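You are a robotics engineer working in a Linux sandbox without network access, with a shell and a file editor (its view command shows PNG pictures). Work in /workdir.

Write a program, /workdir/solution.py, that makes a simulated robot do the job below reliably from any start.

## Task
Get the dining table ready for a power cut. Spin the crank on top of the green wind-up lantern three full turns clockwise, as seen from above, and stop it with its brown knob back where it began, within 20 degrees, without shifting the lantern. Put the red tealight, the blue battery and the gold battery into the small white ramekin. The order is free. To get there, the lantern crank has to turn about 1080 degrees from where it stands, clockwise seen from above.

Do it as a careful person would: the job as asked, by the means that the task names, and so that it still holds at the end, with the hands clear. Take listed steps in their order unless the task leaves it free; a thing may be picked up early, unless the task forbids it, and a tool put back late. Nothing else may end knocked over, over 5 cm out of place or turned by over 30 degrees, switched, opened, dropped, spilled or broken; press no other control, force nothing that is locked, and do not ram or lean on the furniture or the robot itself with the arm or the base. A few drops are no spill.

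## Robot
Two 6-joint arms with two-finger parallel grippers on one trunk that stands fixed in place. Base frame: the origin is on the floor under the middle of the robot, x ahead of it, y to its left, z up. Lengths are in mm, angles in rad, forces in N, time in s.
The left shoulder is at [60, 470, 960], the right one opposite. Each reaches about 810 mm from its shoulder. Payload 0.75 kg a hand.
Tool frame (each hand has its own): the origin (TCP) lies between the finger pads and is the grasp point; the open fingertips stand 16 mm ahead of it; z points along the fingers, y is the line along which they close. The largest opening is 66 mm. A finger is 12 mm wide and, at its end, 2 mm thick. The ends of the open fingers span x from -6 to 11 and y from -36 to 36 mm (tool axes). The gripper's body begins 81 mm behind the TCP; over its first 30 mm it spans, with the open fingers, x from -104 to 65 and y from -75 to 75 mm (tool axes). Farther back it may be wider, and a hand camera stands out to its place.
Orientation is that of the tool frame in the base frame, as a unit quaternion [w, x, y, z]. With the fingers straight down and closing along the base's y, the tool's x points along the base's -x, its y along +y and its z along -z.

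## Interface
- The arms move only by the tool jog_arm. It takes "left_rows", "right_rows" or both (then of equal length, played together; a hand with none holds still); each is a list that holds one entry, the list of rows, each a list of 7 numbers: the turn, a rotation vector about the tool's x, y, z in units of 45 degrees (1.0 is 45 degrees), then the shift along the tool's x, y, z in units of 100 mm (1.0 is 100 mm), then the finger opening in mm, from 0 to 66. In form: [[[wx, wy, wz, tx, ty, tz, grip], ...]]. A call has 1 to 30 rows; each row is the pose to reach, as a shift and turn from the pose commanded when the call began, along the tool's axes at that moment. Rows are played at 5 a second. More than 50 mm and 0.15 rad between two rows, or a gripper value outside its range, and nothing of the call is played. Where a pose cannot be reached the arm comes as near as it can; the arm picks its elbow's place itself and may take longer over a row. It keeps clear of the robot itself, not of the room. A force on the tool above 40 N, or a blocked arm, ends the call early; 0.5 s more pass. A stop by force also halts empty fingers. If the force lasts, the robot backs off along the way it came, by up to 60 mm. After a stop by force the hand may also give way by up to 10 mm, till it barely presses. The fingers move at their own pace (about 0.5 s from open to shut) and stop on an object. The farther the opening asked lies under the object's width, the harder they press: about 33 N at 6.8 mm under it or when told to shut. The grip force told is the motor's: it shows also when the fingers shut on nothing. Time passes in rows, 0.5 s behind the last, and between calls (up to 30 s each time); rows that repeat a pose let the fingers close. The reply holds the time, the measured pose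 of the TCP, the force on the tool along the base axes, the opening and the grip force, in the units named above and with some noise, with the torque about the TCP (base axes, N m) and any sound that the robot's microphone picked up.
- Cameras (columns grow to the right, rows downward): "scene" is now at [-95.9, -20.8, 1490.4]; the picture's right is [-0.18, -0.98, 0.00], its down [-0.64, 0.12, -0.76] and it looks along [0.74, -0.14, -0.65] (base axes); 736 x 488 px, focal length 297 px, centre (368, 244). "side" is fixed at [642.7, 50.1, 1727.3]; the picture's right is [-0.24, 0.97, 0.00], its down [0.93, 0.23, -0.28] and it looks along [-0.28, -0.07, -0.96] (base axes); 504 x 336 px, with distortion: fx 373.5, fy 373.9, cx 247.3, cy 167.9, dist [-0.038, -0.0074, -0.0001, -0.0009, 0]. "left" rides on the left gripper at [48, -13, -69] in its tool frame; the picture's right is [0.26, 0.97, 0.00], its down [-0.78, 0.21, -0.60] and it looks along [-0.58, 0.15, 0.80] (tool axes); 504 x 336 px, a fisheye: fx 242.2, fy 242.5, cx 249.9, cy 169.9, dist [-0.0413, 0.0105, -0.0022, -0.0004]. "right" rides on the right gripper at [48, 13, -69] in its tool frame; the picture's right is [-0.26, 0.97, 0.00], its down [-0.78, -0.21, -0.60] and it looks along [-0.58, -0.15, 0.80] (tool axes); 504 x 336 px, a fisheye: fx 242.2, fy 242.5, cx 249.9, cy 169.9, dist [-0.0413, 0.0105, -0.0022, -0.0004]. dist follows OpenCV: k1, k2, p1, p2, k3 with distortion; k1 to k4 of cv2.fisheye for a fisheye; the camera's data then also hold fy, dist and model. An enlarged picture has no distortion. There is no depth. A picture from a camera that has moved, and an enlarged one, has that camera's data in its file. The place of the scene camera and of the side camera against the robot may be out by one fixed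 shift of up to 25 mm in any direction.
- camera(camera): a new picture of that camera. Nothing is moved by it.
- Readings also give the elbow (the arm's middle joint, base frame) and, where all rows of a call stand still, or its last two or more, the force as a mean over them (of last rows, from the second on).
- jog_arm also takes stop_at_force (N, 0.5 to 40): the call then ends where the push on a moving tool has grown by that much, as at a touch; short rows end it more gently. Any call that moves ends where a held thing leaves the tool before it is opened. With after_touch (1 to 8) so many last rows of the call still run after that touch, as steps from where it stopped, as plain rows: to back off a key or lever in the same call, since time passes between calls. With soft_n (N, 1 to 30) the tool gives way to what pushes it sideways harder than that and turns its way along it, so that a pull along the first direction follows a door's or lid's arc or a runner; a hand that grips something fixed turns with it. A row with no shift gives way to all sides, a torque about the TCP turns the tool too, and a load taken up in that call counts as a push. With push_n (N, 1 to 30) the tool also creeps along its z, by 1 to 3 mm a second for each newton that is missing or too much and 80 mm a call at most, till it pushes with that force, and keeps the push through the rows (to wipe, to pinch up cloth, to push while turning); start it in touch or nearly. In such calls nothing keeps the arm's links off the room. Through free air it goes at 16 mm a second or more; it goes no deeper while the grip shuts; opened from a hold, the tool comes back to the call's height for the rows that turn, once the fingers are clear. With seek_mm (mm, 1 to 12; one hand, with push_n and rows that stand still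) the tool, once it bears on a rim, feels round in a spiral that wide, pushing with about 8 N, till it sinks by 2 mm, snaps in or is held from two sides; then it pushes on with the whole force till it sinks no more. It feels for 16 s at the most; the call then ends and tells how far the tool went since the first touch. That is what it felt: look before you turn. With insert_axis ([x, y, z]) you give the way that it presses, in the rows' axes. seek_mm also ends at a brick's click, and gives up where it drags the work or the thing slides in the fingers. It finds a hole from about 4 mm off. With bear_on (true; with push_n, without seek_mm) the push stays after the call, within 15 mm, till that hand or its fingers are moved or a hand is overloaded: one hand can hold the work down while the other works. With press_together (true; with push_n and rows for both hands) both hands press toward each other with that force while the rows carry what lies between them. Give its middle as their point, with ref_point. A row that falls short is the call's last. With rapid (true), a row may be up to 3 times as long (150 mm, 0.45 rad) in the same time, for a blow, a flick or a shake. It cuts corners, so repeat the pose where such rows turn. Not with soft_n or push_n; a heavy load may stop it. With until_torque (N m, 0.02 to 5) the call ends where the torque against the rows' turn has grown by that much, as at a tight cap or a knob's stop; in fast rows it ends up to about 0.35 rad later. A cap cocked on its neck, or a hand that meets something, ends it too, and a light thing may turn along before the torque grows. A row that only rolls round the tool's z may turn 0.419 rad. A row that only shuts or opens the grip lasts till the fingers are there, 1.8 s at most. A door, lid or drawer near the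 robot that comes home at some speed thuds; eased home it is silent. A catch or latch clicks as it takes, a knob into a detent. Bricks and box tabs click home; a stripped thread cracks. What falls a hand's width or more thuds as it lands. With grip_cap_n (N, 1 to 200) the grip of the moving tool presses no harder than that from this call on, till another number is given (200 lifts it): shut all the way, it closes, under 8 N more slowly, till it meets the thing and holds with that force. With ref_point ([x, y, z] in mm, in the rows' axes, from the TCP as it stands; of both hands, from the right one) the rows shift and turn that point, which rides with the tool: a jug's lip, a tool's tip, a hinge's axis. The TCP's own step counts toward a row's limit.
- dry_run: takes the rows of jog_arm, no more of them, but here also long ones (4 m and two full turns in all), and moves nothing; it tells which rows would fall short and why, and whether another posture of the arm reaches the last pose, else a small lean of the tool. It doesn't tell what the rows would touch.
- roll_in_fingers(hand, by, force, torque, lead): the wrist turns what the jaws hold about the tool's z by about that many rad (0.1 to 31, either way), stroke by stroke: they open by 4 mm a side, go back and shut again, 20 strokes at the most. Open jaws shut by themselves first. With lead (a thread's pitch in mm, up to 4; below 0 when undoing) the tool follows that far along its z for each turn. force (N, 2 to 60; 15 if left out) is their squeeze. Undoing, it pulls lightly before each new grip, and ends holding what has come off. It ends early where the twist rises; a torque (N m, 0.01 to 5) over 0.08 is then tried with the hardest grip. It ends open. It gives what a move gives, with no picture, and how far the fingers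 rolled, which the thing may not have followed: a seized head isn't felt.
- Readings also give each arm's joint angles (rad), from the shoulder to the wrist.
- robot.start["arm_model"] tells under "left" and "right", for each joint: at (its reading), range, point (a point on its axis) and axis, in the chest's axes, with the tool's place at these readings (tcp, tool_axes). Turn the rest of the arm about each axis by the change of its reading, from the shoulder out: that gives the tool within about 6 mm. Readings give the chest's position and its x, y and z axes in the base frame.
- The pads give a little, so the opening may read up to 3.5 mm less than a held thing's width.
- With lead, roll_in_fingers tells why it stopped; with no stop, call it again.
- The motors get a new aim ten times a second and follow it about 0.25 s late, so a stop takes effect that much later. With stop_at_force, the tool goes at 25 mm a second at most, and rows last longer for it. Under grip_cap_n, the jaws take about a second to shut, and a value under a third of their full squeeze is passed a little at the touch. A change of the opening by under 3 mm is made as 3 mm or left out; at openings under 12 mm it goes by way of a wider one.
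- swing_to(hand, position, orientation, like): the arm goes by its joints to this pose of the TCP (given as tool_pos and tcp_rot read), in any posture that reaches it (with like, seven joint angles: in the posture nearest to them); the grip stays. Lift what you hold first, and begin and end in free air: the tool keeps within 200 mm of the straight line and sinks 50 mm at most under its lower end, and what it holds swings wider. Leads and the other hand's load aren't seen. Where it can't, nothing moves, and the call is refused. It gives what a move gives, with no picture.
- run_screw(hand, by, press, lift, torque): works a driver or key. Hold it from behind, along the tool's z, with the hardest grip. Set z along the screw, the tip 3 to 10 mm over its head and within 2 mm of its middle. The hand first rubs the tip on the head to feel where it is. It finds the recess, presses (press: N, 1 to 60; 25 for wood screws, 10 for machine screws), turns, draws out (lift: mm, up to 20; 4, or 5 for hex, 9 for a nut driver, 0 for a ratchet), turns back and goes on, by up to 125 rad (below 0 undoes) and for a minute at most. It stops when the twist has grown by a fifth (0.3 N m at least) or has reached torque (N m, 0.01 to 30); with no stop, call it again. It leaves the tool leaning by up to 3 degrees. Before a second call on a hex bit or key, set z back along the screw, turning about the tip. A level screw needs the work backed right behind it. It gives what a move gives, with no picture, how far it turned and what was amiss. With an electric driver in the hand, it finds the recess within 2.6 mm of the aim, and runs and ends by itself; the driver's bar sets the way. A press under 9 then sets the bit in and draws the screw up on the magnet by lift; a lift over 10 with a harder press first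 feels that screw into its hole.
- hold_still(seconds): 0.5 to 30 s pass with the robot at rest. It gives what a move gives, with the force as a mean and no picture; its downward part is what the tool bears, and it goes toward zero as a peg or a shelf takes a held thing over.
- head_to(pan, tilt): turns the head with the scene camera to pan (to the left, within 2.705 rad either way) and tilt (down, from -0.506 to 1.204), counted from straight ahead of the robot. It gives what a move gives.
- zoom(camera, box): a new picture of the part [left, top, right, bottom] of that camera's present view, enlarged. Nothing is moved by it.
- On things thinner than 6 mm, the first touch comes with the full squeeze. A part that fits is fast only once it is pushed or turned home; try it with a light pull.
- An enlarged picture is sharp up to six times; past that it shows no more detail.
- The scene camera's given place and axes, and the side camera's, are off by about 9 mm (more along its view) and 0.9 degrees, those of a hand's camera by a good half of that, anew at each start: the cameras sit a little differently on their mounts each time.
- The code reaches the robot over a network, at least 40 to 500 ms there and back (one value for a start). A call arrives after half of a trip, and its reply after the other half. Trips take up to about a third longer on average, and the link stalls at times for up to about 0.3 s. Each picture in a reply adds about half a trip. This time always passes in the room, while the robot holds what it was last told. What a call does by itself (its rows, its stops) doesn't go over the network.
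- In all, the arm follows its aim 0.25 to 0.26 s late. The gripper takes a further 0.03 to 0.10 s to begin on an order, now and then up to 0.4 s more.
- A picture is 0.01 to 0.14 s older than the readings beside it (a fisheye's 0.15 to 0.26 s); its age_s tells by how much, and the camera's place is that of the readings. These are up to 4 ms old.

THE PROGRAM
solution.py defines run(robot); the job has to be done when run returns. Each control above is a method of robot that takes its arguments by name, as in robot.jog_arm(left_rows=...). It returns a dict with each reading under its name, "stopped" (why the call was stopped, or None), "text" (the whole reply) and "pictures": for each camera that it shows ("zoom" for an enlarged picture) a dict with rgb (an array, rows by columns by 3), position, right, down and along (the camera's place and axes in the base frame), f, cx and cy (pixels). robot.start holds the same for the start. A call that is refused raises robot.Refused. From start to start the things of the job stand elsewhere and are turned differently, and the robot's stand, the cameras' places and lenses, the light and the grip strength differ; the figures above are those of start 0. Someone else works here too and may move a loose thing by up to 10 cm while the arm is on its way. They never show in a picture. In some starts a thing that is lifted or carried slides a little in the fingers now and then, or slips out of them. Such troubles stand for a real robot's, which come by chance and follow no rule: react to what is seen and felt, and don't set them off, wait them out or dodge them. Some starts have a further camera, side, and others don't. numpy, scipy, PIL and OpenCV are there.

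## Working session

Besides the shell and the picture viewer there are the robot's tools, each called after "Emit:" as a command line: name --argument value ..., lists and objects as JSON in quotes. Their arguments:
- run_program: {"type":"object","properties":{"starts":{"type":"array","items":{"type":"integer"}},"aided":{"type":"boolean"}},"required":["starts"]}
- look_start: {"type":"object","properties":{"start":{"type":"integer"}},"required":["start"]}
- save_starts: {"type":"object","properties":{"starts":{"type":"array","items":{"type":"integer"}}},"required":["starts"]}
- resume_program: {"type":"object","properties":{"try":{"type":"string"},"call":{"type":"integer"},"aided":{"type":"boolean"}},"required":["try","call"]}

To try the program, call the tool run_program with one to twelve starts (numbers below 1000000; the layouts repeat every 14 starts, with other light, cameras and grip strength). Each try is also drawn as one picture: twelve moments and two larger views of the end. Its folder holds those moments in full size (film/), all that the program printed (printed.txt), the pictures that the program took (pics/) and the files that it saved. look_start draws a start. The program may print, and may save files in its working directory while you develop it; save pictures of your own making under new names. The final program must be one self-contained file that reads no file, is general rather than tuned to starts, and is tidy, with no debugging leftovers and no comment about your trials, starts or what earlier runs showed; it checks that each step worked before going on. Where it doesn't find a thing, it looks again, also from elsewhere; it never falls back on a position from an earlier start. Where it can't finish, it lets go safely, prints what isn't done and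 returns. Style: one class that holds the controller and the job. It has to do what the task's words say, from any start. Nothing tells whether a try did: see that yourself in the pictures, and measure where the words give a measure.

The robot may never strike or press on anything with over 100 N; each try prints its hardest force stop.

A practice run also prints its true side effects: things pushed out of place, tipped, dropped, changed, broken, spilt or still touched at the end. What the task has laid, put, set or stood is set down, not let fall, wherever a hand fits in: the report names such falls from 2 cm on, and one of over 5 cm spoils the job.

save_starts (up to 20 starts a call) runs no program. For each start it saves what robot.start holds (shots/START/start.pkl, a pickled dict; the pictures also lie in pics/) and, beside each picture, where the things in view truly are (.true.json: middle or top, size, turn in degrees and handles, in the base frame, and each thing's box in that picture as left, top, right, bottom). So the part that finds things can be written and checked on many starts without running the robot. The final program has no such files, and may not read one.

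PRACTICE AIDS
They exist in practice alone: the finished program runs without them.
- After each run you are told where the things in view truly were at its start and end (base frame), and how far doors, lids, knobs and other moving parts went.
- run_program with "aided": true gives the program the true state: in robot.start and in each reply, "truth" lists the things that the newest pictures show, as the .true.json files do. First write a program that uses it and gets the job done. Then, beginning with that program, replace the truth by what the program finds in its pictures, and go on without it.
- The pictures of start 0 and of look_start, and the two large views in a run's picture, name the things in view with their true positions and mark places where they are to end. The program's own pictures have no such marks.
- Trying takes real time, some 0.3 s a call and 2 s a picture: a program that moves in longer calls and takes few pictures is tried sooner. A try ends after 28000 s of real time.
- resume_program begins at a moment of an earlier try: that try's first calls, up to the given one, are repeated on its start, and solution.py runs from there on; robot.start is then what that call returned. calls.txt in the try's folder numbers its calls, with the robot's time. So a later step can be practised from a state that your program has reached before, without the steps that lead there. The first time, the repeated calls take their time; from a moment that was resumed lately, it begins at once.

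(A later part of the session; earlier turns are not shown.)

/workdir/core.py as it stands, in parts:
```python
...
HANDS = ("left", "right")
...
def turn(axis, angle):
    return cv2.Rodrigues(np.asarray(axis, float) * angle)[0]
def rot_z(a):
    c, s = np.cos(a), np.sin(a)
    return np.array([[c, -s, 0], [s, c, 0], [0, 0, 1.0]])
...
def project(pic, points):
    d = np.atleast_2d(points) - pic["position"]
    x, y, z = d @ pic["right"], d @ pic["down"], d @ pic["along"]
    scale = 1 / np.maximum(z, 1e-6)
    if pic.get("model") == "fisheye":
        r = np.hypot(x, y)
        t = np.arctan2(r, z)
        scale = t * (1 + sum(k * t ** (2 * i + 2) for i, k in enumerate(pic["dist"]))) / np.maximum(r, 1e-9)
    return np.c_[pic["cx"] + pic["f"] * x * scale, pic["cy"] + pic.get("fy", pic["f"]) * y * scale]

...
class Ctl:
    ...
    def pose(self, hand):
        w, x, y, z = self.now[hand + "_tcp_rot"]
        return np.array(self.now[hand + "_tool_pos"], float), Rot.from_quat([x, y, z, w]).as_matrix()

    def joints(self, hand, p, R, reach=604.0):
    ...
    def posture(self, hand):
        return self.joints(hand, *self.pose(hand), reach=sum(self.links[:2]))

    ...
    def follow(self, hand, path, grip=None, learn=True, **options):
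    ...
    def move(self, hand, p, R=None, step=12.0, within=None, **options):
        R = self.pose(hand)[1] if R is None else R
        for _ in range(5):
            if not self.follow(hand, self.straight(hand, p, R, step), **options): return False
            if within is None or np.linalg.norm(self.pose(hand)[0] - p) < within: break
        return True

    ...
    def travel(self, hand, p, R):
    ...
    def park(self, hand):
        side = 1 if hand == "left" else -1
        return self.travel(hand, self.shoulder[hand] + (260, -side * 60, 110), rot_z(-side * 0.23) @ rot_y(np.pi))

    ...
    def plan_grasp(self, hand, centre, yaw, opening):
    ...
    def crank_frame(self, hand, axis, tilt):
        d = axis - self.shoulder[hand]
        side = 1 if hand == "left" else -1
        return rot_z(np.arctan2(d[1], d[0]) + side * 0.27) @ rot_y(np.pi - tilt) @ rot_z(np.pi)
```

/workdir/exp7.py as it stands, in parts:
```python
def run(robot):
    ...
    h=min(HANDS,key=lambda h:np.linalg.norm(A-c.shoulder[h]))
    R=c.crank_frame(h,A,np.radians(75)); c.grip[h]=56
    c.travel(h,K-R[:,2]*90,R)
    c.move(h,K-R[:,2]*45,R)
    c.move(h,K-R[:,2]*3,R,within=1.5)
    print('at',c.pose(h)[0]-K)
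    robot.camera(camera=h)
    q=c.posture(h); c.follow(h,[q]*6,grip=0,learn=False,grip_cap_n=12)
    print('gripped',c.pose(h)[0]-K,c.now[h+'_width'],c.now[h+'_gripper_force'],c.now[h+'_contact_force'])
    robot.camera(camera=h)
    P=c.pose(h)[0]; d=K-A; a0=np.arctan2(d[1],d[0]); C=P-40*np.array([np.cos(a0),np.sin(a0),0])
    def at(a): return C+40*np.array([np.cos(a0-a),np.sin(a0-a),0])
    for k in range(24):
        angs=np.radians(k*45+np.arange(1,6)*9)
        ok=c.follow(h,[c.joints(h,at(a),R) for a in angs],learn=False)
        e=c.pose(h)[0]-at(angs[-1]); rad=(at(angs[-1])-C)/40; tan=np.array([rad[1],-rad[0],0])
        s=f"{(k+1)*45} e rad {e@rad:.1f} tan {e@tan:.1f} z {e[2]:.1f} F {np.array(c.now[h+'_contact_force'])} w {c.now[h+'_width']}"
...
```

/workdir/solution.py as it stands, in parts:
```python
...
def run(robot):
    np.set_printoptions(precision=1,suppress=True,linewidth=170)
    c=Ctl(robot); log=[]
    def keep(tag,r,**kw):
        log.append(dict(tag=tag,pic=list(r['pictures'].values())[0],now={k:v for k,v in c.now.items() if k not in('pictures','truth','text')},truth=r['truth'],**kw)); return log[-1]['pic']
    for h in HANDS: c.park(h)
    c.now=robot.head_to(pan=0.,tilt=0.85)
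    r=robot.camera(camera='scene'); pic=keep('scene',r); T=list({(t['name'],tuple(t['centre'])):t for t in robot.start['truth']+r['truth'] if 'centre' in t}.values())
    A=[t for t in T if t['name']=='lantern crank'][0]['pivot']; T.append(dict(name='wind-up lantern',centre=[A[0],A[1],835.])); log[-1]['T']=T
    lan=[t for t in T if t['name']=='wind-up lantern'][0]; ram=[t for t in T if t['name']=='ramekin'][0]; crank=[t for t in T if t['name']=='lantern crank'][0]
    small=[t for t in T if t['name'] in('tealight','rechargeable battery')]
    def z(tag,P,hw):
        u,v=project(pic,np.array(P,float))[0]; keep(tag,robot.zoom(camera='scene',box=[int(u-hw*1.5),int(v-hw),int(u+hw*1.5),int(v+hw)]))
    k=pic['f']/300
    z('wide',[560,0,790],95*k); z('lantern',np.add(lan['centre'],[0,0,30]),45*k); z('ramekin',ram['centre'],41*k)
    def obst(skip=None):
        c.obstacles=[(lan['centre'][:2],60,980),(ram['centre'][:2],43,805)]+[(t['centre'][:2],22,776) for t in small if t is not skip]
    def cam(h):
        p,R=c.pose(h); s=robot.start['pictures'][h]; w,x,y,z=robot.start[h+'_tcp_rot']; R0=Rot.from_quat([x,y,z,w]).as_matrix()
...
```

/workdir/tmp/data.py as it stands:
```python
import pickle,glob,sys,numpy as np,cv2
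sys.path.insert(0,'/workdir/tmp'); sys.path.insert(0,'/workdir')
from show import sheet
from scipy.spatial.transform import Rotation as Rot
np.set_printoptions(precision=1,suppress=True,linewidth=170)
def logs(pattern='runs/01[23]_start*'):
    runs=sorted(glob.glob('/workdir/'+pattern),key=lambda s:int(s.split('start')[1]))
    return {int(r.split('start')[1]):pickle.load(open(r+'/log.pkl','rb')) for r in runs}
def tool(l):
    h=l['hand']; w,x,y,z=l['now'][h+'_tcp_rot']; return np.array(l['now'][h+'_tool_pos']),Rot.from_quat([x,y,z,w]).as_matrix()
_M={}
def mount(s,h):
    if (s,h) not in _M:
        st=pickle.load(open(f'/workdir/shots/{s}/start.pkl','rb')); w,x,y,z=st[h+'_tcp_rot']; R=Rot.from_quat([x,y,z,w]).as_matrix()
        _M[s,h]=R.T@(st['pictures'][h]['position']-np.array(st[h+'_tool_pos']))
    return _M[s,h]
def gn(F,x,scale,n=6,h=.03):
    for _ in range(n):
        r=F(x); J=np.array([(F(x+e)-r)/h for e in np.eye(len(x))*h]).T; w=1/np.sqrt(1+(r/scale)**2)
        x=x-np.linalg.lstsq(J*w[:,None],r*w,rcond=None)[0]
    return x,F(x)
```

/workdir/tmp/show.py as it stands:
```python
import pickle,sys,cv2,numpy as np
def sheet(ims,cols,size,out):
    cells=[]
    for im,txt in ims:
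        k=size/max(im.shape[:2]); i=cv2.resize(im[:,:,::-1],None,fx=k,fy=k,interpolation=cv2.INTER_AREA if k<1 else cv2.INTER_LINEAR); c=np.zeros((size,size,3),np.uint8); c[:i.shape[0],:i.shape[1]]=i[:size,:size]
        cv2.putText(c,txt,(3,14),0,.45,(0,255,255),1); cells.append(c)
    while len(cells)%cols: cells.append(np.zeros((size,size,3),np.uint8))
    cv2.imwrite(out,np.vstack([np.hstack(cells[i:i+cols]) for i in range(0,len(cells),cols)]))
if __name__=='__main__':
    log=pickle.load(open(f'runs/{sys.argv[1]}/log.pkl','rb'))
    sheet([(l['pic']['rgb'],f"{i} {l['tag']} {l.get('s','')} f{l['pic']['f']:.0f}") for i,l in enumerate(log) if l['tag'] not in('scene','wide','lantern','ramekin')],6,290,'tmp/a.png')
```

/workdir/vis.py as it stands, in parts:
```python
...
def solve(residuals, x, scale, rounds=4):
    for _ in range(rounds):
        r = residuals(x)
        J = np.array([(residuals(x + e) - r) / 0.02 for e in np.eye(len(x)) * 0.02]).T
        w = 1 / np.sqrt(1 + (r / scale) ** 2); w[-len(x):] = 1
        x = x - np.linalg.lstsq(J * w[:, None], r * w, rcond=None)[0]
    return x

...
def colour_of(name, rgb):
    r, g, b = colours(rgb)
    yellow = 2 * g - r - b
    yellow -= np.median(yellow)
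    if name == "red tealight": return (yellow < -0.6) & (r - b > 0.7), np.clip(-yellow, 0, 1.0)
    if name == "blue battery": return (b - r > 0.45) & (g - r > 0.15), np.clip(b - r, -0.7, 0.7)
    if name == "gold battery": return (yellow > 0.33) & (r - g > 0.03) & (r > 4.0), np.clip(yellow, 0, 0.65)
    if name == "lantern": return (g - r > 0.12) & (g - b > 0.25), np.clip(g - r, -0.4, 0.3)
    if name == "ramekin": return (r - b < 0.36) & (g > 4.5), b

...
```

View /workdir/tmp/a.png

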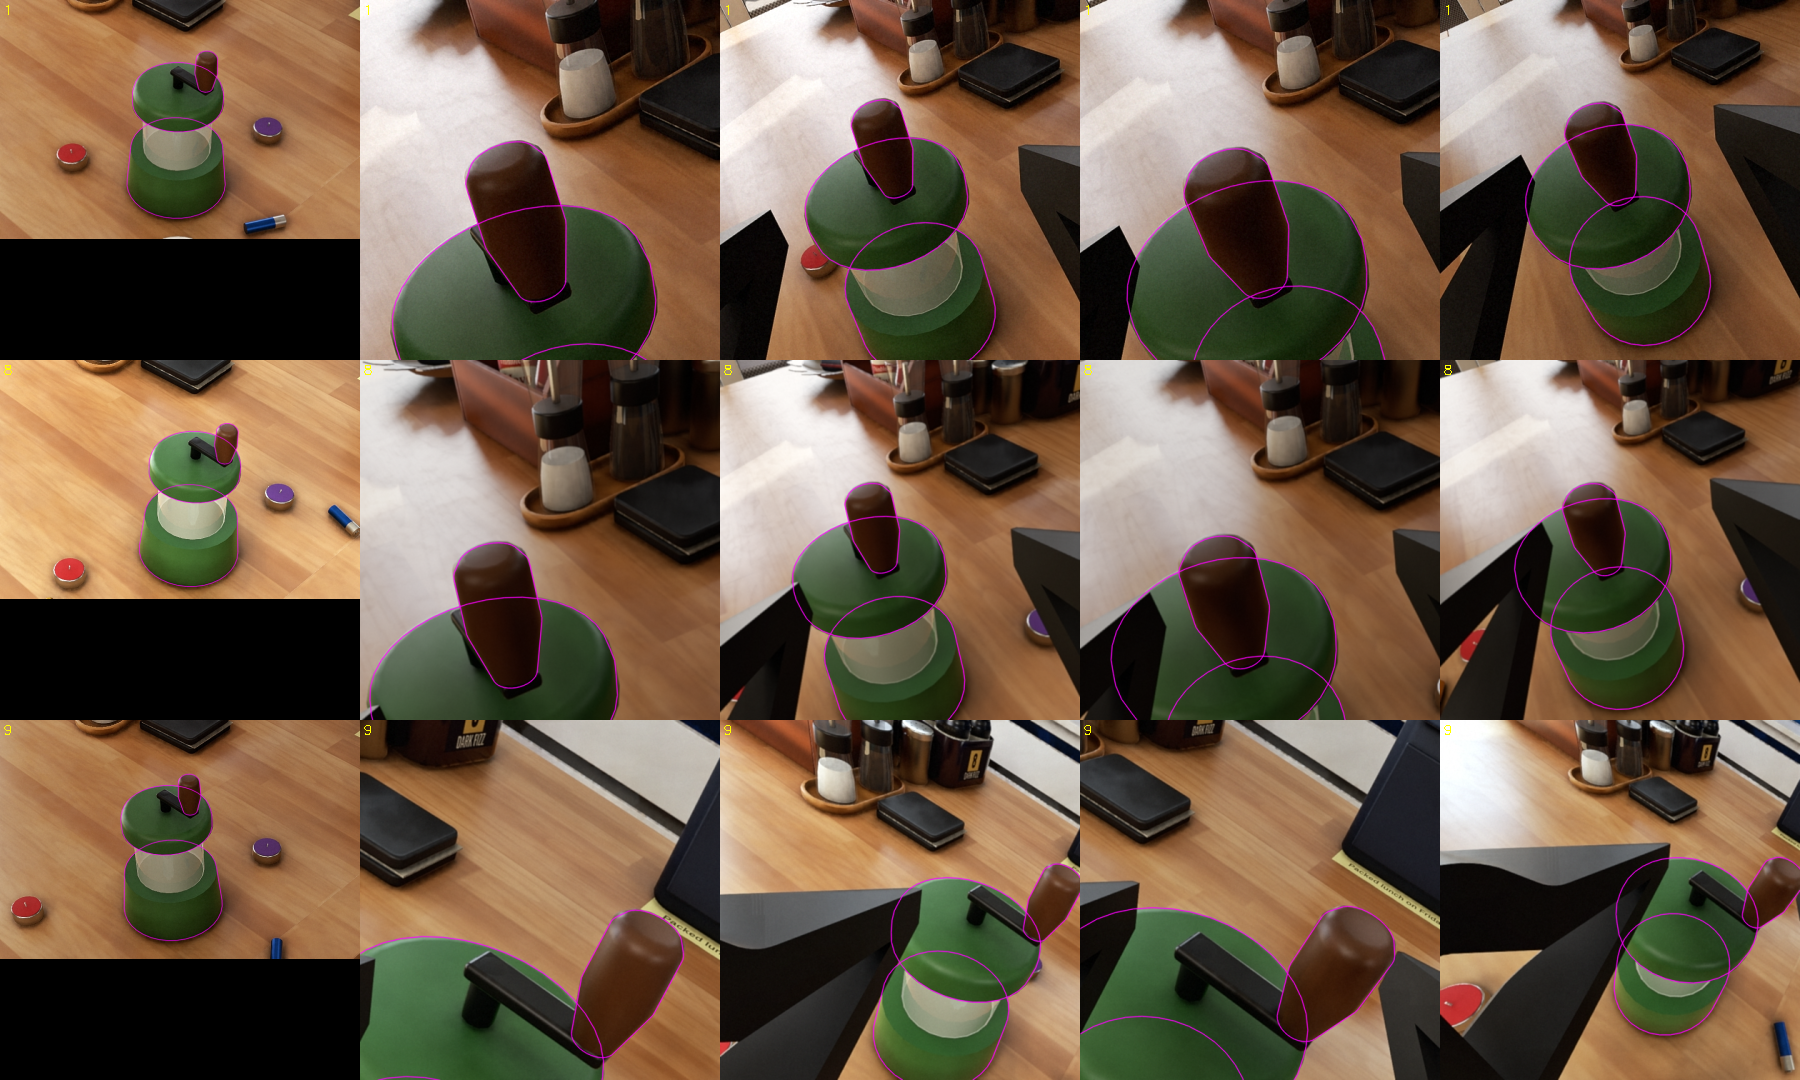

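```bash
cd /workdir && cat > see.py <<'EOF'

def lathe(*profile):
    a = np.linspace(0, 2 * np.pi, 36, endpoint=False)
    return np.vstack([np.c_[r * np.cos(a), r * np.sin(a), np.full(36, z)] for r, z in profile])

def finger(opening, side, length):
    return np.array([(x, side * y, 16 - h) for h in (0, length) for x in (-2.5 - 0.318 * h, 7.5 + 0.202 * h)
                     for y in (opening / 2 + 0.085 * h, opening / 2 + 1.6 + 0.428 * h)])

CRANK, KNOB_R = 40.0, 12.0
BASE = lathe((61.8, -150), (55.5, -91.6))
CAP = lathe((51.5, -21.3), (51.5, -10.5), (49.5, -3.4), (20, 0))
KNOB = lathe((7.6, 21), (KNOB_R, 40.2), (11.1, 58.7), (8.8, 61.9)) + (CRANK, 0, 0)

def lean(x):
    return turn(np.radians([x[3], x[4], 0]), 1.0)

def placed(points, x):
    return x[:3] + points @ (lean(x) @ rot_z(np.radians(x[5]))).T

def silhouette(pic, points):
    return cv2.convexHull(project(pic, points).astype(np.float32))[:, 0].astype(float)

def sides(poly):
    edge = np.roll(poly, -1, 0) - poly
    length = np.maximum(np.linalg.norm(edge, axis=1), 1e-6)
    return edge, length, np.c_[edge[:, 1], -edge[:, 0]] / length[:, None]

def outside(poly, pixels):
    _, length, normal = sides(poly)
    return (pixels @ normal.T - (poly * normal).sum(1))[:, length > 0.05].max(1)

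def fill(pic, bodies, grow=0):
    mask = np.zeros(pic["rgb"].shape[:2], np.uint8)
    for body in bodies:
        poly = np.round(np.clip(silhouette(pic, body), -1e4, 1e4)).astype(np.int32)
        cv2.fillConvexPoly(mask, poly, 1)
        if grow: cv2.polylines(mask, [poly], True, 1, 2 * grow)
    return mask > 0

def edges_near(score, poly, span, hidden):
    """Pixels near a polygon where the score falls most steeply outwards, and the share of the polygon in sight."""
    edge, length, normal = sides(poly)
    ends = np.cumsum(length)
    s = np.arange(0.5, ends[-1], max(min(4.0, ends[-1] / 60), ends[-1] / 600))
    i = np.searchsorted(ends, s)
    at, normal = poly[i] + edge[i] * (1 - (ends[i] - s) / length[i])[:, None], normal[i]
    seen = ((at > 4) & (at < np.array(score.shape[::-1]) - 5)).all(1)
    seen[seen] = ~hidden[at[seen, 1].astype(int), at[seen, 0].astype(int)]
    at, normal = at[seen], normal[seen]
    if len(at) == 0:
        return at, 0, len(s)
    t = np.arange(-span - 3, span + 4.0)
    where = (at[:, None] + t[:, None] * normal[:, None]).astype(np.float32)
    profile = cv2.remap(score, where, None, cv2.INTER_LINEAR, borderMode=cv2.BORDER_REPLICATE)
    drop = profile[:, :-4] - profile[:, 4:]
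    k = drop[:, 1:-1].argmax(1) + 1
    a, b, c = (drop[np.arange(len(k)), k + j] for j in (-1, 0, 1))
    shift = t[k + 2] + np.clip(0.5 * (a - c) / np.minimum(a - 2 * b + c, -1e-6), -1, 1)
    return (at + shift[:, None] * normal)[b > max(0.1, 0.3 * np.percentile(b, 75))], len(at), len(s)

def fit(pic, parts, x, doubt, spans, prior=None):
    """Moves convex parts (points, score picture; later ones in front) onto their edges.
    Gives the pose, and for each part the share of its visible outline that lies on an edge and the share in sight."""
    x = np.array(x, float)
    prior = x if prior is None else prior
    for span in spans:
        bodies = [placed(points, x) for points, _ in parts]
        found = [edges_near(score, silhouette(pic, bodies[k]), span, pic["hidden"] | fill(pic, bodies[k + 1:], 4))
                 for k, (_, score) in enumerate(parts)]
        def misses(x):
            return [outside(silhouette(pic, placed(points, x)), at) for (points, _), (at, _, _) in zip(parts, found)]
        for _ in range(3):
            r = np.concatenate(misses(x))
            J = np.array([(np.concatenate(misses(x + e)) - r) / 0.02 for e in np.eye(6) * 0.02]).T
            w, hold = 1 / (1 + (4 * r / span) ** 2), (span / 2 / np.array(doubt)) ** 2
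            x = x - np.linalg.solve(J.T @ (J * w[:, None]) + np.diag(hold), J.T @ (r * w) + hold * (x - prior))
    return x, np.array([(np.sum(np.abs(r) < 1.8) / max(n, 1), n / total) for r, (_, n, total) in zip(misses(x), found)])

def align(pic, mask, parts, x, slack):
    """The pose, shifted square to the view, that best lays the parts on the mask."""
    per_mm = pic["f"] / ((x[:3] - pic["position"]) @ pic["along"])
    pad = int(slack * per_mm / 4) + 1
    evidence, shape = (cv2.resize(a.astype(np.float32), None, fx=0.25, fy=0.25, interpolation=cv2.INTER_AREA)
                       for a in (np.where(mask, 1, -0.7) * ~pic["hidden"], fill(pic, [placed(p, x) for p in parts])))
    match = cv2.matchTemplate(np.pad(evidence, pad), shape, cv2.TM_CCORR)
    dv, du = (np.array(np.unravel_index(match.argmax(), match.shape)) - pad) * 4 / per_mm
    return np.r_[x[:3] + du * pic["right"] + dv * pic["down"], x[3:]]

def colour_of(name, pic):
    """A mask of the thing's colour, and a score that is high on it and low beside it."""
    r, g, b = np.moveaxis(np.log(cv2.GaussianBlur(pic["rgb"].astype(np.float32), (0, 0), 1.0) + 8), 2, 0).copy()
    yellow = 2 * g - r - b
    yellow -= np.median(yellow)
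    dark = np.float32(np.percentile(r, 70)) - r
    if name == "red tealight": return (yellow < -0.6) & (r - b > 0.7), np.clip(-yellow, 0, 1.0)
    if name == "blue battery": return (b - r > 0.45) & (g - r > 0.15), np.clip(b - r, -0.7, 0.7)
    if name == "gold battery": return (yellow > 0.33) & (r - g > 0.03) & (r > 4.0), np.clip(yellow, 0, 0.65)
    if name == "ramekin": return (r - b < 0.36) & (g > 4.5), b
    if name == "lantern": return (g - r > 0.12) & (g - b > 0.25), np.clip(g - r, -0.4, 0.25)
    if name == "knob":
        score = np.clip(np.minimum(3.3 * (r - g), 2 * dark), 0, 1)
        return score > 0.55, score
    return dark > 0.55, -np.log(np.exp(r) + 50)

def on_plane(pic, pixels, z):
    d = pic["along"] + (np.outer(pixels[:, 0] - pic["cx"], pic["right"]) + np.outer(pixels[:, 1] - pic["cy"], pic["down"])) / pic["f"]
    return pic["position"] + d * ((z - pic["position"][2]) / d[:, 2])[:, None]

def seen_from(pic, p, R):
    """The camera's data after the shift p and the turn R."""
    return dict(pic, position=p + R @ pic["position"], **{k: R @ pic[k] for k in ("right", "down", "along")})

class See(Ctl):
    def __init__(self, robot):
        self.now = robot.start
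        self.camera = {}
        for h in HANDS:
            p, R = self.pose(h)
            self.camera[h] = seen_from(robot.start["pictures"][h], -R.T @ p, R.T)
        self.mount = {}; self.log = []
        super().__init__(robot)

    def look(self, camera, centre, radius):
        view = seen_from(self.camera[camera], *self.pose(camera)) if camera in HANDS else self.camera[camera]
        size = np.array(view["rgb"].shape[1::-1]) - 1
        half = min(view["f"] * np.arctan(radius / np.linalg.norm(centre - view["position"])), size.min() / 2)
        middle = np.clip(project(view, centre)[0], half, size - half)
        self.now = self.robot.zoom(camera=camera, box=[int(v) for v in (*(middle - half), *(middle + half))])
        pic = dict(self.now["pictures"]["zoom"])
        fingers = []
        if camera in self.mount:
            p, R = self.pose(camera)
            pic["position"] = pic["position"] + R @ self.mount[camera]
            fingers = [p + finger(self.now[camera + "_width"], side, 62) @ R.T for side in (1, -1)]
        pic["hidden"] = fill(pic, fingers, 6)
        self.log.append(dict(pic=pic, cam=camera, now={k: v for k, v in self.now.items() if k not in ("pictures", "text")}))
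        return pic

    def calibrate(self, hand):
        p, R = self.pose(hand)
        opening = self.now[hand + "_width"]
        pic = self.look(hand, p + 12 * R[:, 2], opening / 2 + 24)
        p, R = self.pose(hand)
        pic = seen_from(pic, -R.T @ p, R.T)
        mask, score = colour_of("fingers", pic)
        fingers = [finger(opening, side, 45) for side in (1, -1)]
        x = align(pic, mask, fingers, np.zeros(6), 14)
        x, match = fit(pic, [(f, score) for f in fingers], x, (8, 8, 8, 0.01, 0.01, 0.01), (40, 20, 10, 5, 3), np.zeros(6))
        self.mount[hand] = -x[:3]
        return match

    def fit_lantern(self, pic, x, slack, swing):
        green, edge = colour_of("lantern", pic)
        brown, knob_edge = colour_of("knob", pic)
        body, doubt = [(BASE, edge), (CAP, edge)], (15, 15, 15, 3, 3, 15)
        if slack:
            x = align(pic, green, (BASE, CAP), align(pic, green, (BASE, CAP), x, slack), slack)
        x, _ = fit(pic, body, x, doubt, (30, 15, 8, 5) if slack else (16, 8, 5))
        evidence = np.where(brown, 1, -1) * ~pic["hidden"]
        x[5] = max(x[5] + np.arange(-swing, swing + 1, 3), key=lambda a: evidence[fill(pic, [placed(KNOB, np.r_[x[:5], a])])].sum())
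        x, match = fit(pic, body + [(KNOB, knob_edge)], x, doubt, (10, 5, 3))
        self.log[-1].update(x=x, match=match)
        return x, match

    def see_lantern(self, camera, x, slack=0, swing=40):
        return self.fit_lantern(self.look(camera, placed(np.array([0, 0, -30.0]), x), 110 + slack), x, slack, swing)
EOF
cat > exp8.py <<'EOF'
def setup(robot):
    np.set_printoptions(precision=1,suppress=True,linewidth=170)
    c=See(robot)
    for h in HANDS: c.park(h)
    robot.head_to(pan=0.,tilt=0.85)
    r=robot.camera(camera='scene'); c.camera['scene']=r['pictures']['scene']; T=robot.start['truth']+r['truth']
    crank=[t for t in T if t['name']=='lantern crank'][0]; A=np.array(crank['pivot'])
    x,m=c.see_lantern('scene',np.r_[A,0,0,0],40,180)
    c.obstacles=[(A[:2],62,980),(A[:2]-(170,0),43,805)]
    h=min(HANDS,key=lambda h:np.linalg.norm(A-c.shoulder[h]))
    C=A+(-120,90 if h=='left' else -90,-140); R=c.plan_grasp(h,C,None,50)[1]; c.grip[h]=50; c.travel(h,C-R[:,2]*80,R); m=c.calibrate(h); print(h,c.mount[h],m.ravel())
    return c,h,A,np.r_[A,0,0,x[5]]
def tr(c,A):
    t=[t for t in c.now['truth'] if t['name']=='lantern crank']
    return f"{t[0]['now']:.0f} d{(np.array(t[0]['pivot'])-A).astype(int).tolist()}".replace(' ','') if t else '?'
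def run(robot):
    c,h,A,x=setup(robot)
    ty=[t for t in robot.start['truth'] if t['name']=='tealight' and t['centre'][1]>A[1]][0]['centre'][1]
    mode={199:'push',117:1.,275:2.5,188:5.}[int(ty)]
    R=c.crank_frame(h,A,np.radians(75)); c.grip[h]=60
    def knob(x,a=None): return placed(np.array([CRANK,0,44.]),x if a is None else np.r_[x[:5],a])
    def tcp(x,a,z=6,y=0): return knob(x,a)-R@(2.5,y,z)
    c.travel(h,tcp(x,x[5],120),R); x,m=c.see_lantern(h,x,45)
    c.move(h,tcp(x,x[5],50),R); x,m=c.see_lantern(h,x)
    c.move(h,tcp(x,x[5],3),R,within=1.5); x,m=c.see_lantern(h,x)
    az=np.degrees(np.arctan2(R[1,2],R[0,2])); a=a0=x[5]
    def rel():
        p,Q=c.pose(h); return Q.T@(knob(x)-p)
    print(mode,'az %.0f'%az,x,m.ravel(),rel())
    if mode=='push':
        # right finger pushes the knob to the left across the near side, then on towards the dead centre
        for k in range(9):
            a1=a-12; path=[c.joints(h,tcp(x,b,3,-18*np.sign(R[:,1]@(-R[1,2],R[0,2],0))),R) for b in np.linspace(a,a1,4)[1:]]
            if k==0: c.move(h,tcp(x,a,3,-15*np.sign(R[:,1]@(-R[1,2],R[0,2],0))),R)
            c.follow(h,path,learn=False); a=a1; x,m=c.see_lantern(h,x)
            print(f"{a0-a:.0f} ph{(az+180-a+180)%360-180:.0f} seen {a0-x[5]:.0f} true {tr(c,A)} rel {rel()} lean {x[3:5]}")
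    else:
        c.move(h,tcp(x,x[5],0),R,within=1.0)
        c.follow(h,[c.posture(h)]*3,grip=30,learn=False)
        c.follow(h,[c.posture(h)]*16,grip=0,learn=False,grip_cap_n=mode); x,m=c.see_lantern(h,x); a=x[5]
        print('w',c.now[h+'_width'],c.now[h+'_gripper_force'],tr(c,A),rel())
        def depth(b):  # the knob's place along the fingers: deep at the far side, near the tips at the near side
            return -3-10*np.clip(np.cos(np.radians(b-az))/.7,-1,1)
        for k in range(14):
            a1=a-30; c.follow(h,[c.joints(h,tcp(x,b,depth(b)),R) for b in np.linspace(a,a1,6)[1:]],learn=False); a=a1
            x,m=c.see_lantern(h,np.r_[x[:5],a],swing=60)
            print(f"{a0-a:.0f} ph{(az+180-a+180)%360-180:.0f} seen {a0-x[5]:.0f} true {tr(c,A)} rel {rel()} w{c.now[h+'_width']} q{m[:,0]}")
            if abs(a-x[5])>50: break
    c.follow(h,[c.posture(h)]*4,grip=60,learn=False,grip_cap_n=200)
    c.move(h,c.pose(h)[0]+(0,0,50)-R[:,2]*30,R)
    pickle.dump(c.log,open('log.pkl','wb'))
EOF
cat core.py see.py exp8.py > solution.py && python3 -m py_compile solution.py && python3 - <<'EOF'
import pickle
for s in range(4):
    import json,glob
    T=json.load(open(glob.glob(f'/workdir/shots/{s}/pics/*scene.true.json')[0]))
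    T=T if isinstance(T,list) else T.get('things',T)
    print(s,[t['centre'] for t in T if t['name']=='tealight'])
EOF
```

```text
0 [[647.0, 199.0, 767.0]]
1 [[648.0, 117.0, 767.0]]
2 [[650.0, 275.0, 767.0]]
3 [[533.0, 188.0, 767.0]]
```

Emit:
run_program --starts '[0,1]' --aided true

```text
start 0: the program crashed; ended at 9 s after 7 calls; force stops 0; side effects: none; picture: runs/014_start0/film.png
truly, at the start (base frame, mm): lantern crank middle [586.0, -107.0, 944.0], turned to 0.0 degrees (shut 0.0, open 360.0); tealight middle [647.0, 199.0, 767.0], turned 102.0 degrees; ramekin top [438.0, -85.0, 764.0], turned -135.0 degrees; rechargeable battery middle [531.0, -230.0, 767.0], turned 134.0 degrees; rechargeable battery middle [555.0, 153.0, 767.0], turned 115.0 degrees; ramekin middle [438.0, -85.0, 783.0], turned -135.0 degrees; wind-up lantern middle [608.0, -85.0, 835.0], turned -135.0 degrees
truly, at the end (base frame, mm): lantern crank middle [586.0, -107.0, 944.0], turned to 0.0 degrees (shut 0.0, open 360.0); tealight middle [647.0, 199.0, 767.0], turned 102.0 degrees; ramekin top [438.0, -85.0, 764.0], turned -135.0 degrees; rechargeable battery middle [531.0, -230.0, 767.0], turned 134.0 degrees; rechargeable battery middle [555.0, 153.0, 767.0], turned 115.0 degrees
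truly, parts that move: lantern crank turns from 0 (shut) to 360 (open) degrees: 0 at the start, 0 to 0 on the way, 0 at the end
Traceback (most recent call last):
  File "solution.py", line 371, in run
    c,h,A,x=setup(robot)
            ~~~~~^^^^^^^
  File "solution.py", line 365, in setup
    C=A+(-120,90 if h=='left' else -90,-140); R=c.plan_grasp(h,C,None,50)[1]; c.grip[h]=50; c.travel(h,C-R[:,2]*80,R); m=c.calibrate(h); print(h,c.mount[h],m.ravel())
                                                                                            ~~~~~~~~^^^^^^^^^^^^^^^^^
  File "solution.py", line 149, in travel
    a, b = self.posture(hand), self.joints(hand, p, R)
           ~~~~~~~~~~~~^^^^^^
  File "solution.py", line 86, in posture
    return self.joints(hand, *self.pose(hand), reach=sum(self.links[:2]))
                              ~~~~~~~~~^^^^^^
  File "solution.py", line 63, in pose
    w, x, y, z = self.now[hand + "_tcp_rot"]
                 ~~~~~~~~^^^^^^^^^^^^^^^^^^^
KeyError: 'right_tcp_rot'

start 1: the program crashed; ended at 9 s after 7 calls; force stops 0; side effects: none; picture: runs/014_start1/film.png
truly, at the start (base frame, mm): lantern crank middle [586.0, -36.0, 944.0], turned to 0.0 degrees (shut 0.0, open 360.0); tealight middle [648.0, 117.0, 767.0], turned 156.0 degrees; ramekin top [438.0, -14.0, 764.0], turned -135.0 degrees; rechargeable battery middle [534.0, -118.0, 767.0], turned -74.0 degrees; rechargeable battery middle [424.0, 67.0, 767.0], turned 54.0 degrees; ramekin middle [438.0, -14.0, 783.0], turned -135.0 degrees; wind-up lantern middle [608.0, -14.0, 835.0], turned -135.0 degrees
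truly, at the end (base frame, mm): lantern crank middle [586.0, -36.0, 944.0], turned to 0.0 degrees (shut 0.0, open 360.0); tealight middle [648.0, 117.0, 767.0], turned 156.0 degrees; ramekin top [438.0, -14.0, 764.0], turned -135.0 degrees; rechargeable battery middle [534.0, -118.0, 767.0], turned -74.0 degrees; rechargeable battery middle [424.0, 67.0, 767.0], turned 54.0 degrees
truly, parts that move: lantern crank turns from 0 (shut) to 360 (open) degrees: 0 at the start, 0 to 0 on the way, 0 at the end
Traceback (most recent call last):
  File "solution.py", line 371, in run
    c,h,A,x=setup(robot)
            ~~~~~^^^^^^^
  File "solution.py", line 365, in setup
    C=A+(-120,90 if h=='left' else -90,-140); R=c.plan_grasp(h,C,None,50)[1]; c.grip[h]=50; c.travel(h,C-R[:,2]*80,R); m=c.calibrate(h); print(h,c.mount[h],m.ravel())
                                                                                            ~~~~~~~~^^^^^^^^^^^^^^^^^
  File "solution.py", line 149, in travel
    a, b = self.posture(hand), self.joints(hand, p, R)
           ~~~~~~~~~~~~^^^^^^
  File "solution.py", line 86, in posture
    return self.joints(hand, *self.pose(hand), reach=sum(self.links[:2]))
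                              ~~~~~~~~~^^^^^^
  File "solution.py", line 63, in pose
    w, x, y, z = self.now[hand + "_tcp_rot"]
                 ~~~~~~~~^^^^^^^^^^^^^^^^^^^
KeyError: 'right_tcp_rot'
```

```bash
cd /workdir && python3 - <<'EOF'
s=open('see.py').read()
s=s.replace('''        view = seen_from(self.camera[camera], *self.pose(camera)) if camera in HANDS else self.camera[camera]
''','''        view = self.camera[camera]
        if camera in HANDS:
            self.now = self.robot.hold_still(seconds=0.5)
            view = seen_from(view, *self.pose(camera))
''')
s=s.replace('''        self.now = self.robot.zoom(camera=camera, box=[int(v) for v in (*(middle - half), *(middle + half))])
        pic = dict(self.now["pictures"]["zoom"])
''','''        reply = self.robot.zoom(camera=camera, box=[int(v) for v in (*(middle - half), *(middle + half))])
        pic = dict(reply["pictures"]["zoom"]); self.truth = reply.get('truth')
''')
s=s.replace("cam=camera, now=","cam=camera, truth=self.truth, now=")
open('see.py','w').write(s)
EOF
sed -i "s/c.now\['truth'\]/c.truth/" exp8.py; cat core.py see.py exp8.py > solution.py && python3 -m py_compile solution.py
```

```text
(no output)
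```

Emit:
run_program --starts '[0,1]' --aided true

```text
start 0: the program ran to its end; ended at 57 s after 51 calls; force stops 0; side effects: none; picture: runs/015_start0/film.png
truly, at the start (base frame, mm): lantern crank middle [586.0, -107.0, 944.0], turned to 0.0 degrees (shut 0.0, open 360.0); tealight middle [647.0, 199.0, 767.0], turned 102.0 degrees; ramekin top [438.0, -85.0, 764.0], turned -135.0 degrees; rechargeable battery middle [531.0, -230.0, 767.0], turned 134.0 degrees; rechargeable battery middle [555.0, 153.0, 767.0], turned 115.0 degrees; ramekin middle [438.0, -85.0, 783.0], turned -135.0 degrees; wind-up lantern middle [608.0, -85.0, 835.0], turned -135.0 degrees
truly, at the end (base frame, mm): lantern crank middle [584.0, -65.0, 944.0], turned to 83.6 degrees (shut 0.0, open 360.0); tealight middle [647.0, 199.0, 767.0], turned 102.0 degrees; ramekin top [438.0, -85.0, 764.0], turned -135.0 degrees; rechargeable battery middle [531.0, -230.0, 767.0], turned 134.0 degrees; rechargeable battery middle [555.0, 153.0, 767.0], turned 115.0 degrees; wind-up lantern middle [608.0, -84.0, 835.0], turned -135.0 degrees; ramekin middle [438.0, -85.0, 783.0], turned -135.0 degrees; tealight middle [700.0, -205.0, 767.0], turned -135.0 degrees
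truly, parts that move: lantern crank turns from 0 (shut) to 360 (open) degrees: 0 at the start, 0 to 87 on the way, 83.6 at the end
right [ 2.1 -3.5  4.1] [1.  0.5 0.7 0.5]
push az 20 [ 593.3  -66.3  905.    -1.7   -0.1 -131. ] [0.9 0.5 0.6 0.6 0.7 1. ] [4.2 1.8 1.7]
12 ph-17 seen 8 true 7d[0,0,1] rel [ 4.6 16.9  3.5] lean [-1.5 -0.1]
24 ph-5 seen 20 true 18d[0,0,1] rel [ 3.9 17.2  2.7] lean [-1.4 -0.2]
36 ph7 seen 32 true 31d[0,0,1] rel [ 3.9 17.2  2.2] lean [-1.4 -0.3]
48 ph19 seen 43 true 42d[0,0,1] rel [ 3.7 17.7  1.4] lean [-1.4 -0.4]
60 ph31 seen 55 true 54d[0,0,1] rel [ 3.6 17.8  1. ] lean [-1.5 -0.4]
72 ph43 seen 71 true 68d[0,0,0] rel [ 4.2 17.7  1.9] lean [-1.  -0.9]
84 ph55 seen 80 true 77d[0,1,1] rel [ 2.9 17.5  0.7] lean [-1.1 -1. ]
96 ph67 seen 107 true 87d[0,1,1] rel [ 4.  18.1 -3.6] lean [ 1.1 -4.4]
108 ph79 seen 104 true 84d[0,1,0] rel [ 7.8 17.7 -1.3] lean [ 1.5 -4.3]

start 1: the program ran to its end; ended at 82 s after 68 calls; force stops 0; side effects: lantern was pushed out of place; picture: runs/015_start1/film.png
truly, at the start (base frame, mm): lantern crank middle [586.0, -36.0, 944.0], turned to 0.0 degrees (shut 0.0, open 360.0); tealight middle [648.0, 117.0, 767.0], turned 156.0 degrees; ramekin top [438.0, -14.0, 764.0], turned -135.0 degrees; rechargeable battery middle [534.0, -118.0, 767.0], turned -74.0 degrees; rechargeable battery middle [424.0, 67.0, 767.0], turned 54.0 degrees; ramekin middle [438.0, -14.0, 783.0], turned -135.0 degrees; wind-up lantern middle [608.0, -14.0, 835.0], turned -135.0 degrees
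truly, at the end (base frame, mm): lantern crank middle [586.0, -67.0, 944.0], turned to 56.8 degrees (shut 0.0, open 360.0); tealight middle [648.0, 117.0, 767.0], turned 156.0 degrees; ramekin top [438.0, -14.0, 764.0], turned -135.0 degrees; rechargeable battery middle [534.0, -118.0, 767.0], turned -74.0 degrees; rechargeable battery middle [424.0, 67.0, 767.0], turned 54.0 degrees; wind-up lantern middle [615.0, -77.0, 835.0], turned -142.0 degrees; ramekin middle [438.0, -14.0, 783.0], turned -135.0 degrees; tealight middle [700.0, -134.0, 767.0], turned -135.0 degrees
truly, parts that move: lantern crank turns from 0 (shut) to 360 (open) degrees: 0 at the start, 0 to 91.6 on the way, 56.8 at the end; wallet flap turns from 0 (shut) to 175 (open) degrees: -0 at the start, -0 to -0 on the way, -0 at the end; salt mill top turns from 0 (shut) to 360 (open) degrees: 0 at the start, 0 to 0 on the way, 0 at the end
right [-9.4 -3.4  5.6] [1.  0.4 0.7 0.5]
1.0 az 24 [ 597.8   -7.4  905.    -0.1    0.2 -133.4] [0.9 0.6 0.7 0.7 0.7 1. ] [3.4 1.6 2. ]
w 20.7 2.3 2d[0,0,1] [ 3.8 -1.9 -2.5]
29 ph7 seen 28 true 20d[-5,-3,1] rel [ 5.2 -1.8 -1.3] w21.1 q[1.  0.7 0.5]
59 ph37 seen 46 true 36d[-9,-1,1] rel [ 3.5 -2.  -3.4] w20.9 q[0.9 0.7 0.4]
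89 ph67 seen 120 true 69d[-10,0,0] rel [-6.4 -6.6  2.3] w20.3 q[0.  0.6 0.5]
119 ph97 seen 143 true 80d[-10,0,1] rel [ 2.8 -0.2 12.9] w20.2 q[0.  0.4 0.5]
149 ph127 seen 125 true 89d[8,10,1] rel [  7.7   0.4 -10.7] w20.2 q[0.  0.2 0.4]
179 ph157 seen 161 true 91d[29,2,1] rel [  7.2   0.6 -14.6] w20.2 q[0.  0.  0.4]
209 ph-173 seen 214 true 92d[40,-16,3] rel [  5.6   4.4 -16.9] w20.2 q[0.  0.  0.2]
239 ph-143 seen 249 true 92d[39,-33,1] rel [ 5.2 12.1 -7.8] w20.0 q[0.  0.2 0.3]
269 ph-113 seen 282 true 78d[43,-43,1] rel [  7.6  14.1 -20.8] w20.4 q[0.  0.1 0.1]
299 ph-83 seen 335 true 68d[33,-58,1] rel [  4.1   2.9 -21.2] w20.9 q[0.1 0.  0.4]
329 ph-53 seen 361 true 62d[22,-66,1] rel [ 14.5  -4.8 -14.7] w21.1 q[0.1 0.  0.1]
359 ph-23 seen 326 true 50d[14,-65,1] rel [17.1 24.2 16.9] w20.0 q[0.7 0.  0.2]
389 ph7 seen 368 true 54d[7,-63,1] rel [12.4 20.8  2.2] w20.0 q[0.8 0.  0.2]
STOP stopped in row 5 (right hand): the held thing left the tool; the commanded pose is now the measured one []
419 ph37 seen 407 true 57d[7,-63,0] rel [16.4 18.2 -8.5] w0.7 q[0.7 0.  0.2]
```

```bash
cd /workdir && python3 - <<'EOF'
import sys; sys.path.insert(0,'tmp')
from data import *
import core
st=pickle.load(open('shots/0/start.pkl','rb'))
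for h in ('left','right'):
    m=st['arm_model'][h]; print(h,{k:np.round(v,3).tolist() for k,v in m.items() if k in('at','range','axis')})
class C(core.Ctl):
    def __init__(s):
        model=st['arm_model']; s.shoulder={h:np.add(model[h]['point'][1],st['chest position']) for h in core.HANDS}
        m=model['right']; pts=np.array(m['point']+[m['tcp']]); s.links=np.linalg.norm(np.diff(pts[[1,3,5,7]],axis=0),axis=1)
c=C(); np.set_printoptions(precision=3)
L=logs()
for s in (1,9):
  for l in [l for l in L[s] if l['tag'] in('knob_z','ramekin_z')][1::2]:
    c.now=l['now']; h=l['hand']; print(h,c.posture(h),c.now[h+'_joint angles'])
log=pickle.load(open('runs/015_start0/log.pkl','rb'))
from see import *
EOF
python3 - <<'EOF'
import sys; sys.path.insert(0,'/workdir/tmp')
from data import *
exec(open('/workdir/core.py').read()+open('/workdir/see.py').read())
ims=[]
for run,sel in (('015_start0',(4,7,10,12)),('015_start1',(5,8,9,12))):
  log=pickle.load(open(f'/workdir/runs/{run}/log.pkl','rb'))
  for i in sel:
    l=log[i]; im=l['pic']['rgb'].copy(); im[l['pic']['hidden']]//=2
    for m in (BASE,CAP,KNOB): cv2.polylines(im,[(silhouette(l['pic'],placed(m,l['x']))*16).astype(np.int32)],True,(255,0,255),1,cv2.LINE_AA,4)
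    ims.append((im,str(i)))
sheet(ims,4,400,'/workdir/tmp/a.png')
EOF
```

```text
left {'at': [1.058, 0.318, 0.0, 1.137, 0.0, 1.699, 1.057], 'range': [[-3.054, 3.054], [-1.815, 1.222], [0.0, 0.0], [0.035, 3.107], [-3.054, 3.054], [-1.833, 2.199], [-3.054, 3.054]], 'axis': [[0.0, 0.0, -1.0], [0.872, 0.49, 0.0], [0.0, 0.0, 0.0], [0.872, 0.49, 0.0], [-0.487, 0.866, -0.116], [0.872, 0.49, -0.0], [0.006, -0.01, 1.0]]}
right {'at': [0.872, 0.136, 0.0, 1.174, 0.0, 1.841, 0.872], 'range': [[-3.054, 3.054], [-1.815, 1.222], [0.0, 0.0], [0.035, 3.107], [-3.054, 3.054], [-1.833, 2.199], [-3.054, 3.054]], 'axis': [[0.0, 0.0, 1.0], [-0.766, 0.643, 0.0], [0.0, 0.0, 0.0], [-0.766, 0.643, 0.0], [0.621, 0.74, 0.258], [-0.766, 0.643, 0.0], [-0.006, -0.007, -1.0]]}
left [-0.913  1.023  0.807  0.006  1.051 -0.035] [0.913, 0.827, 0.0, 1.004, -0.007, 1.049, 0.037]
right [ 0.88   1.015  0.805 -0.003  1.147  0.004] [0.88, 0.82, 0.0, 1.0, -0.002, 1.147, 0.002]
right [ 0.853  0.628  1.567 -2.211  0.523 -0.743] [0.853, 0.433, 0.0, 1.761, -2.211, 0.525, -0.745]
left [-0.831  1.061  0.712 -0.002  1.372  0.043] [0.831, 0.864, 0.0, 0.909, 0.002, 1.372, -0.045]
right [ 0.957  1.097  0.691 -0.031  1.01   0.101] [0.956, 0.902, 0.0, 0.885, -0.03, 1.011, 0.099]
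left [-0.898  0.672  1.496  2.069  0.573  0.836] [0.897, 0.476, 0.0, 1.693, -2.073, 0.574, -0.833]Traceback (most recent call last):
  File "<stdin>", line 17, in <module>
  File "/workdir/see.py", line 11, in <module>
    BASE = lathe((61.8, -150), (55.5, -91.6))
  File "/workdir/see.py", line 3, in lathe
    a = np.linspace(0, 2 * np.pi, 36, endpoint=False)
        ^^
NameError: name 'np' is not defined
```

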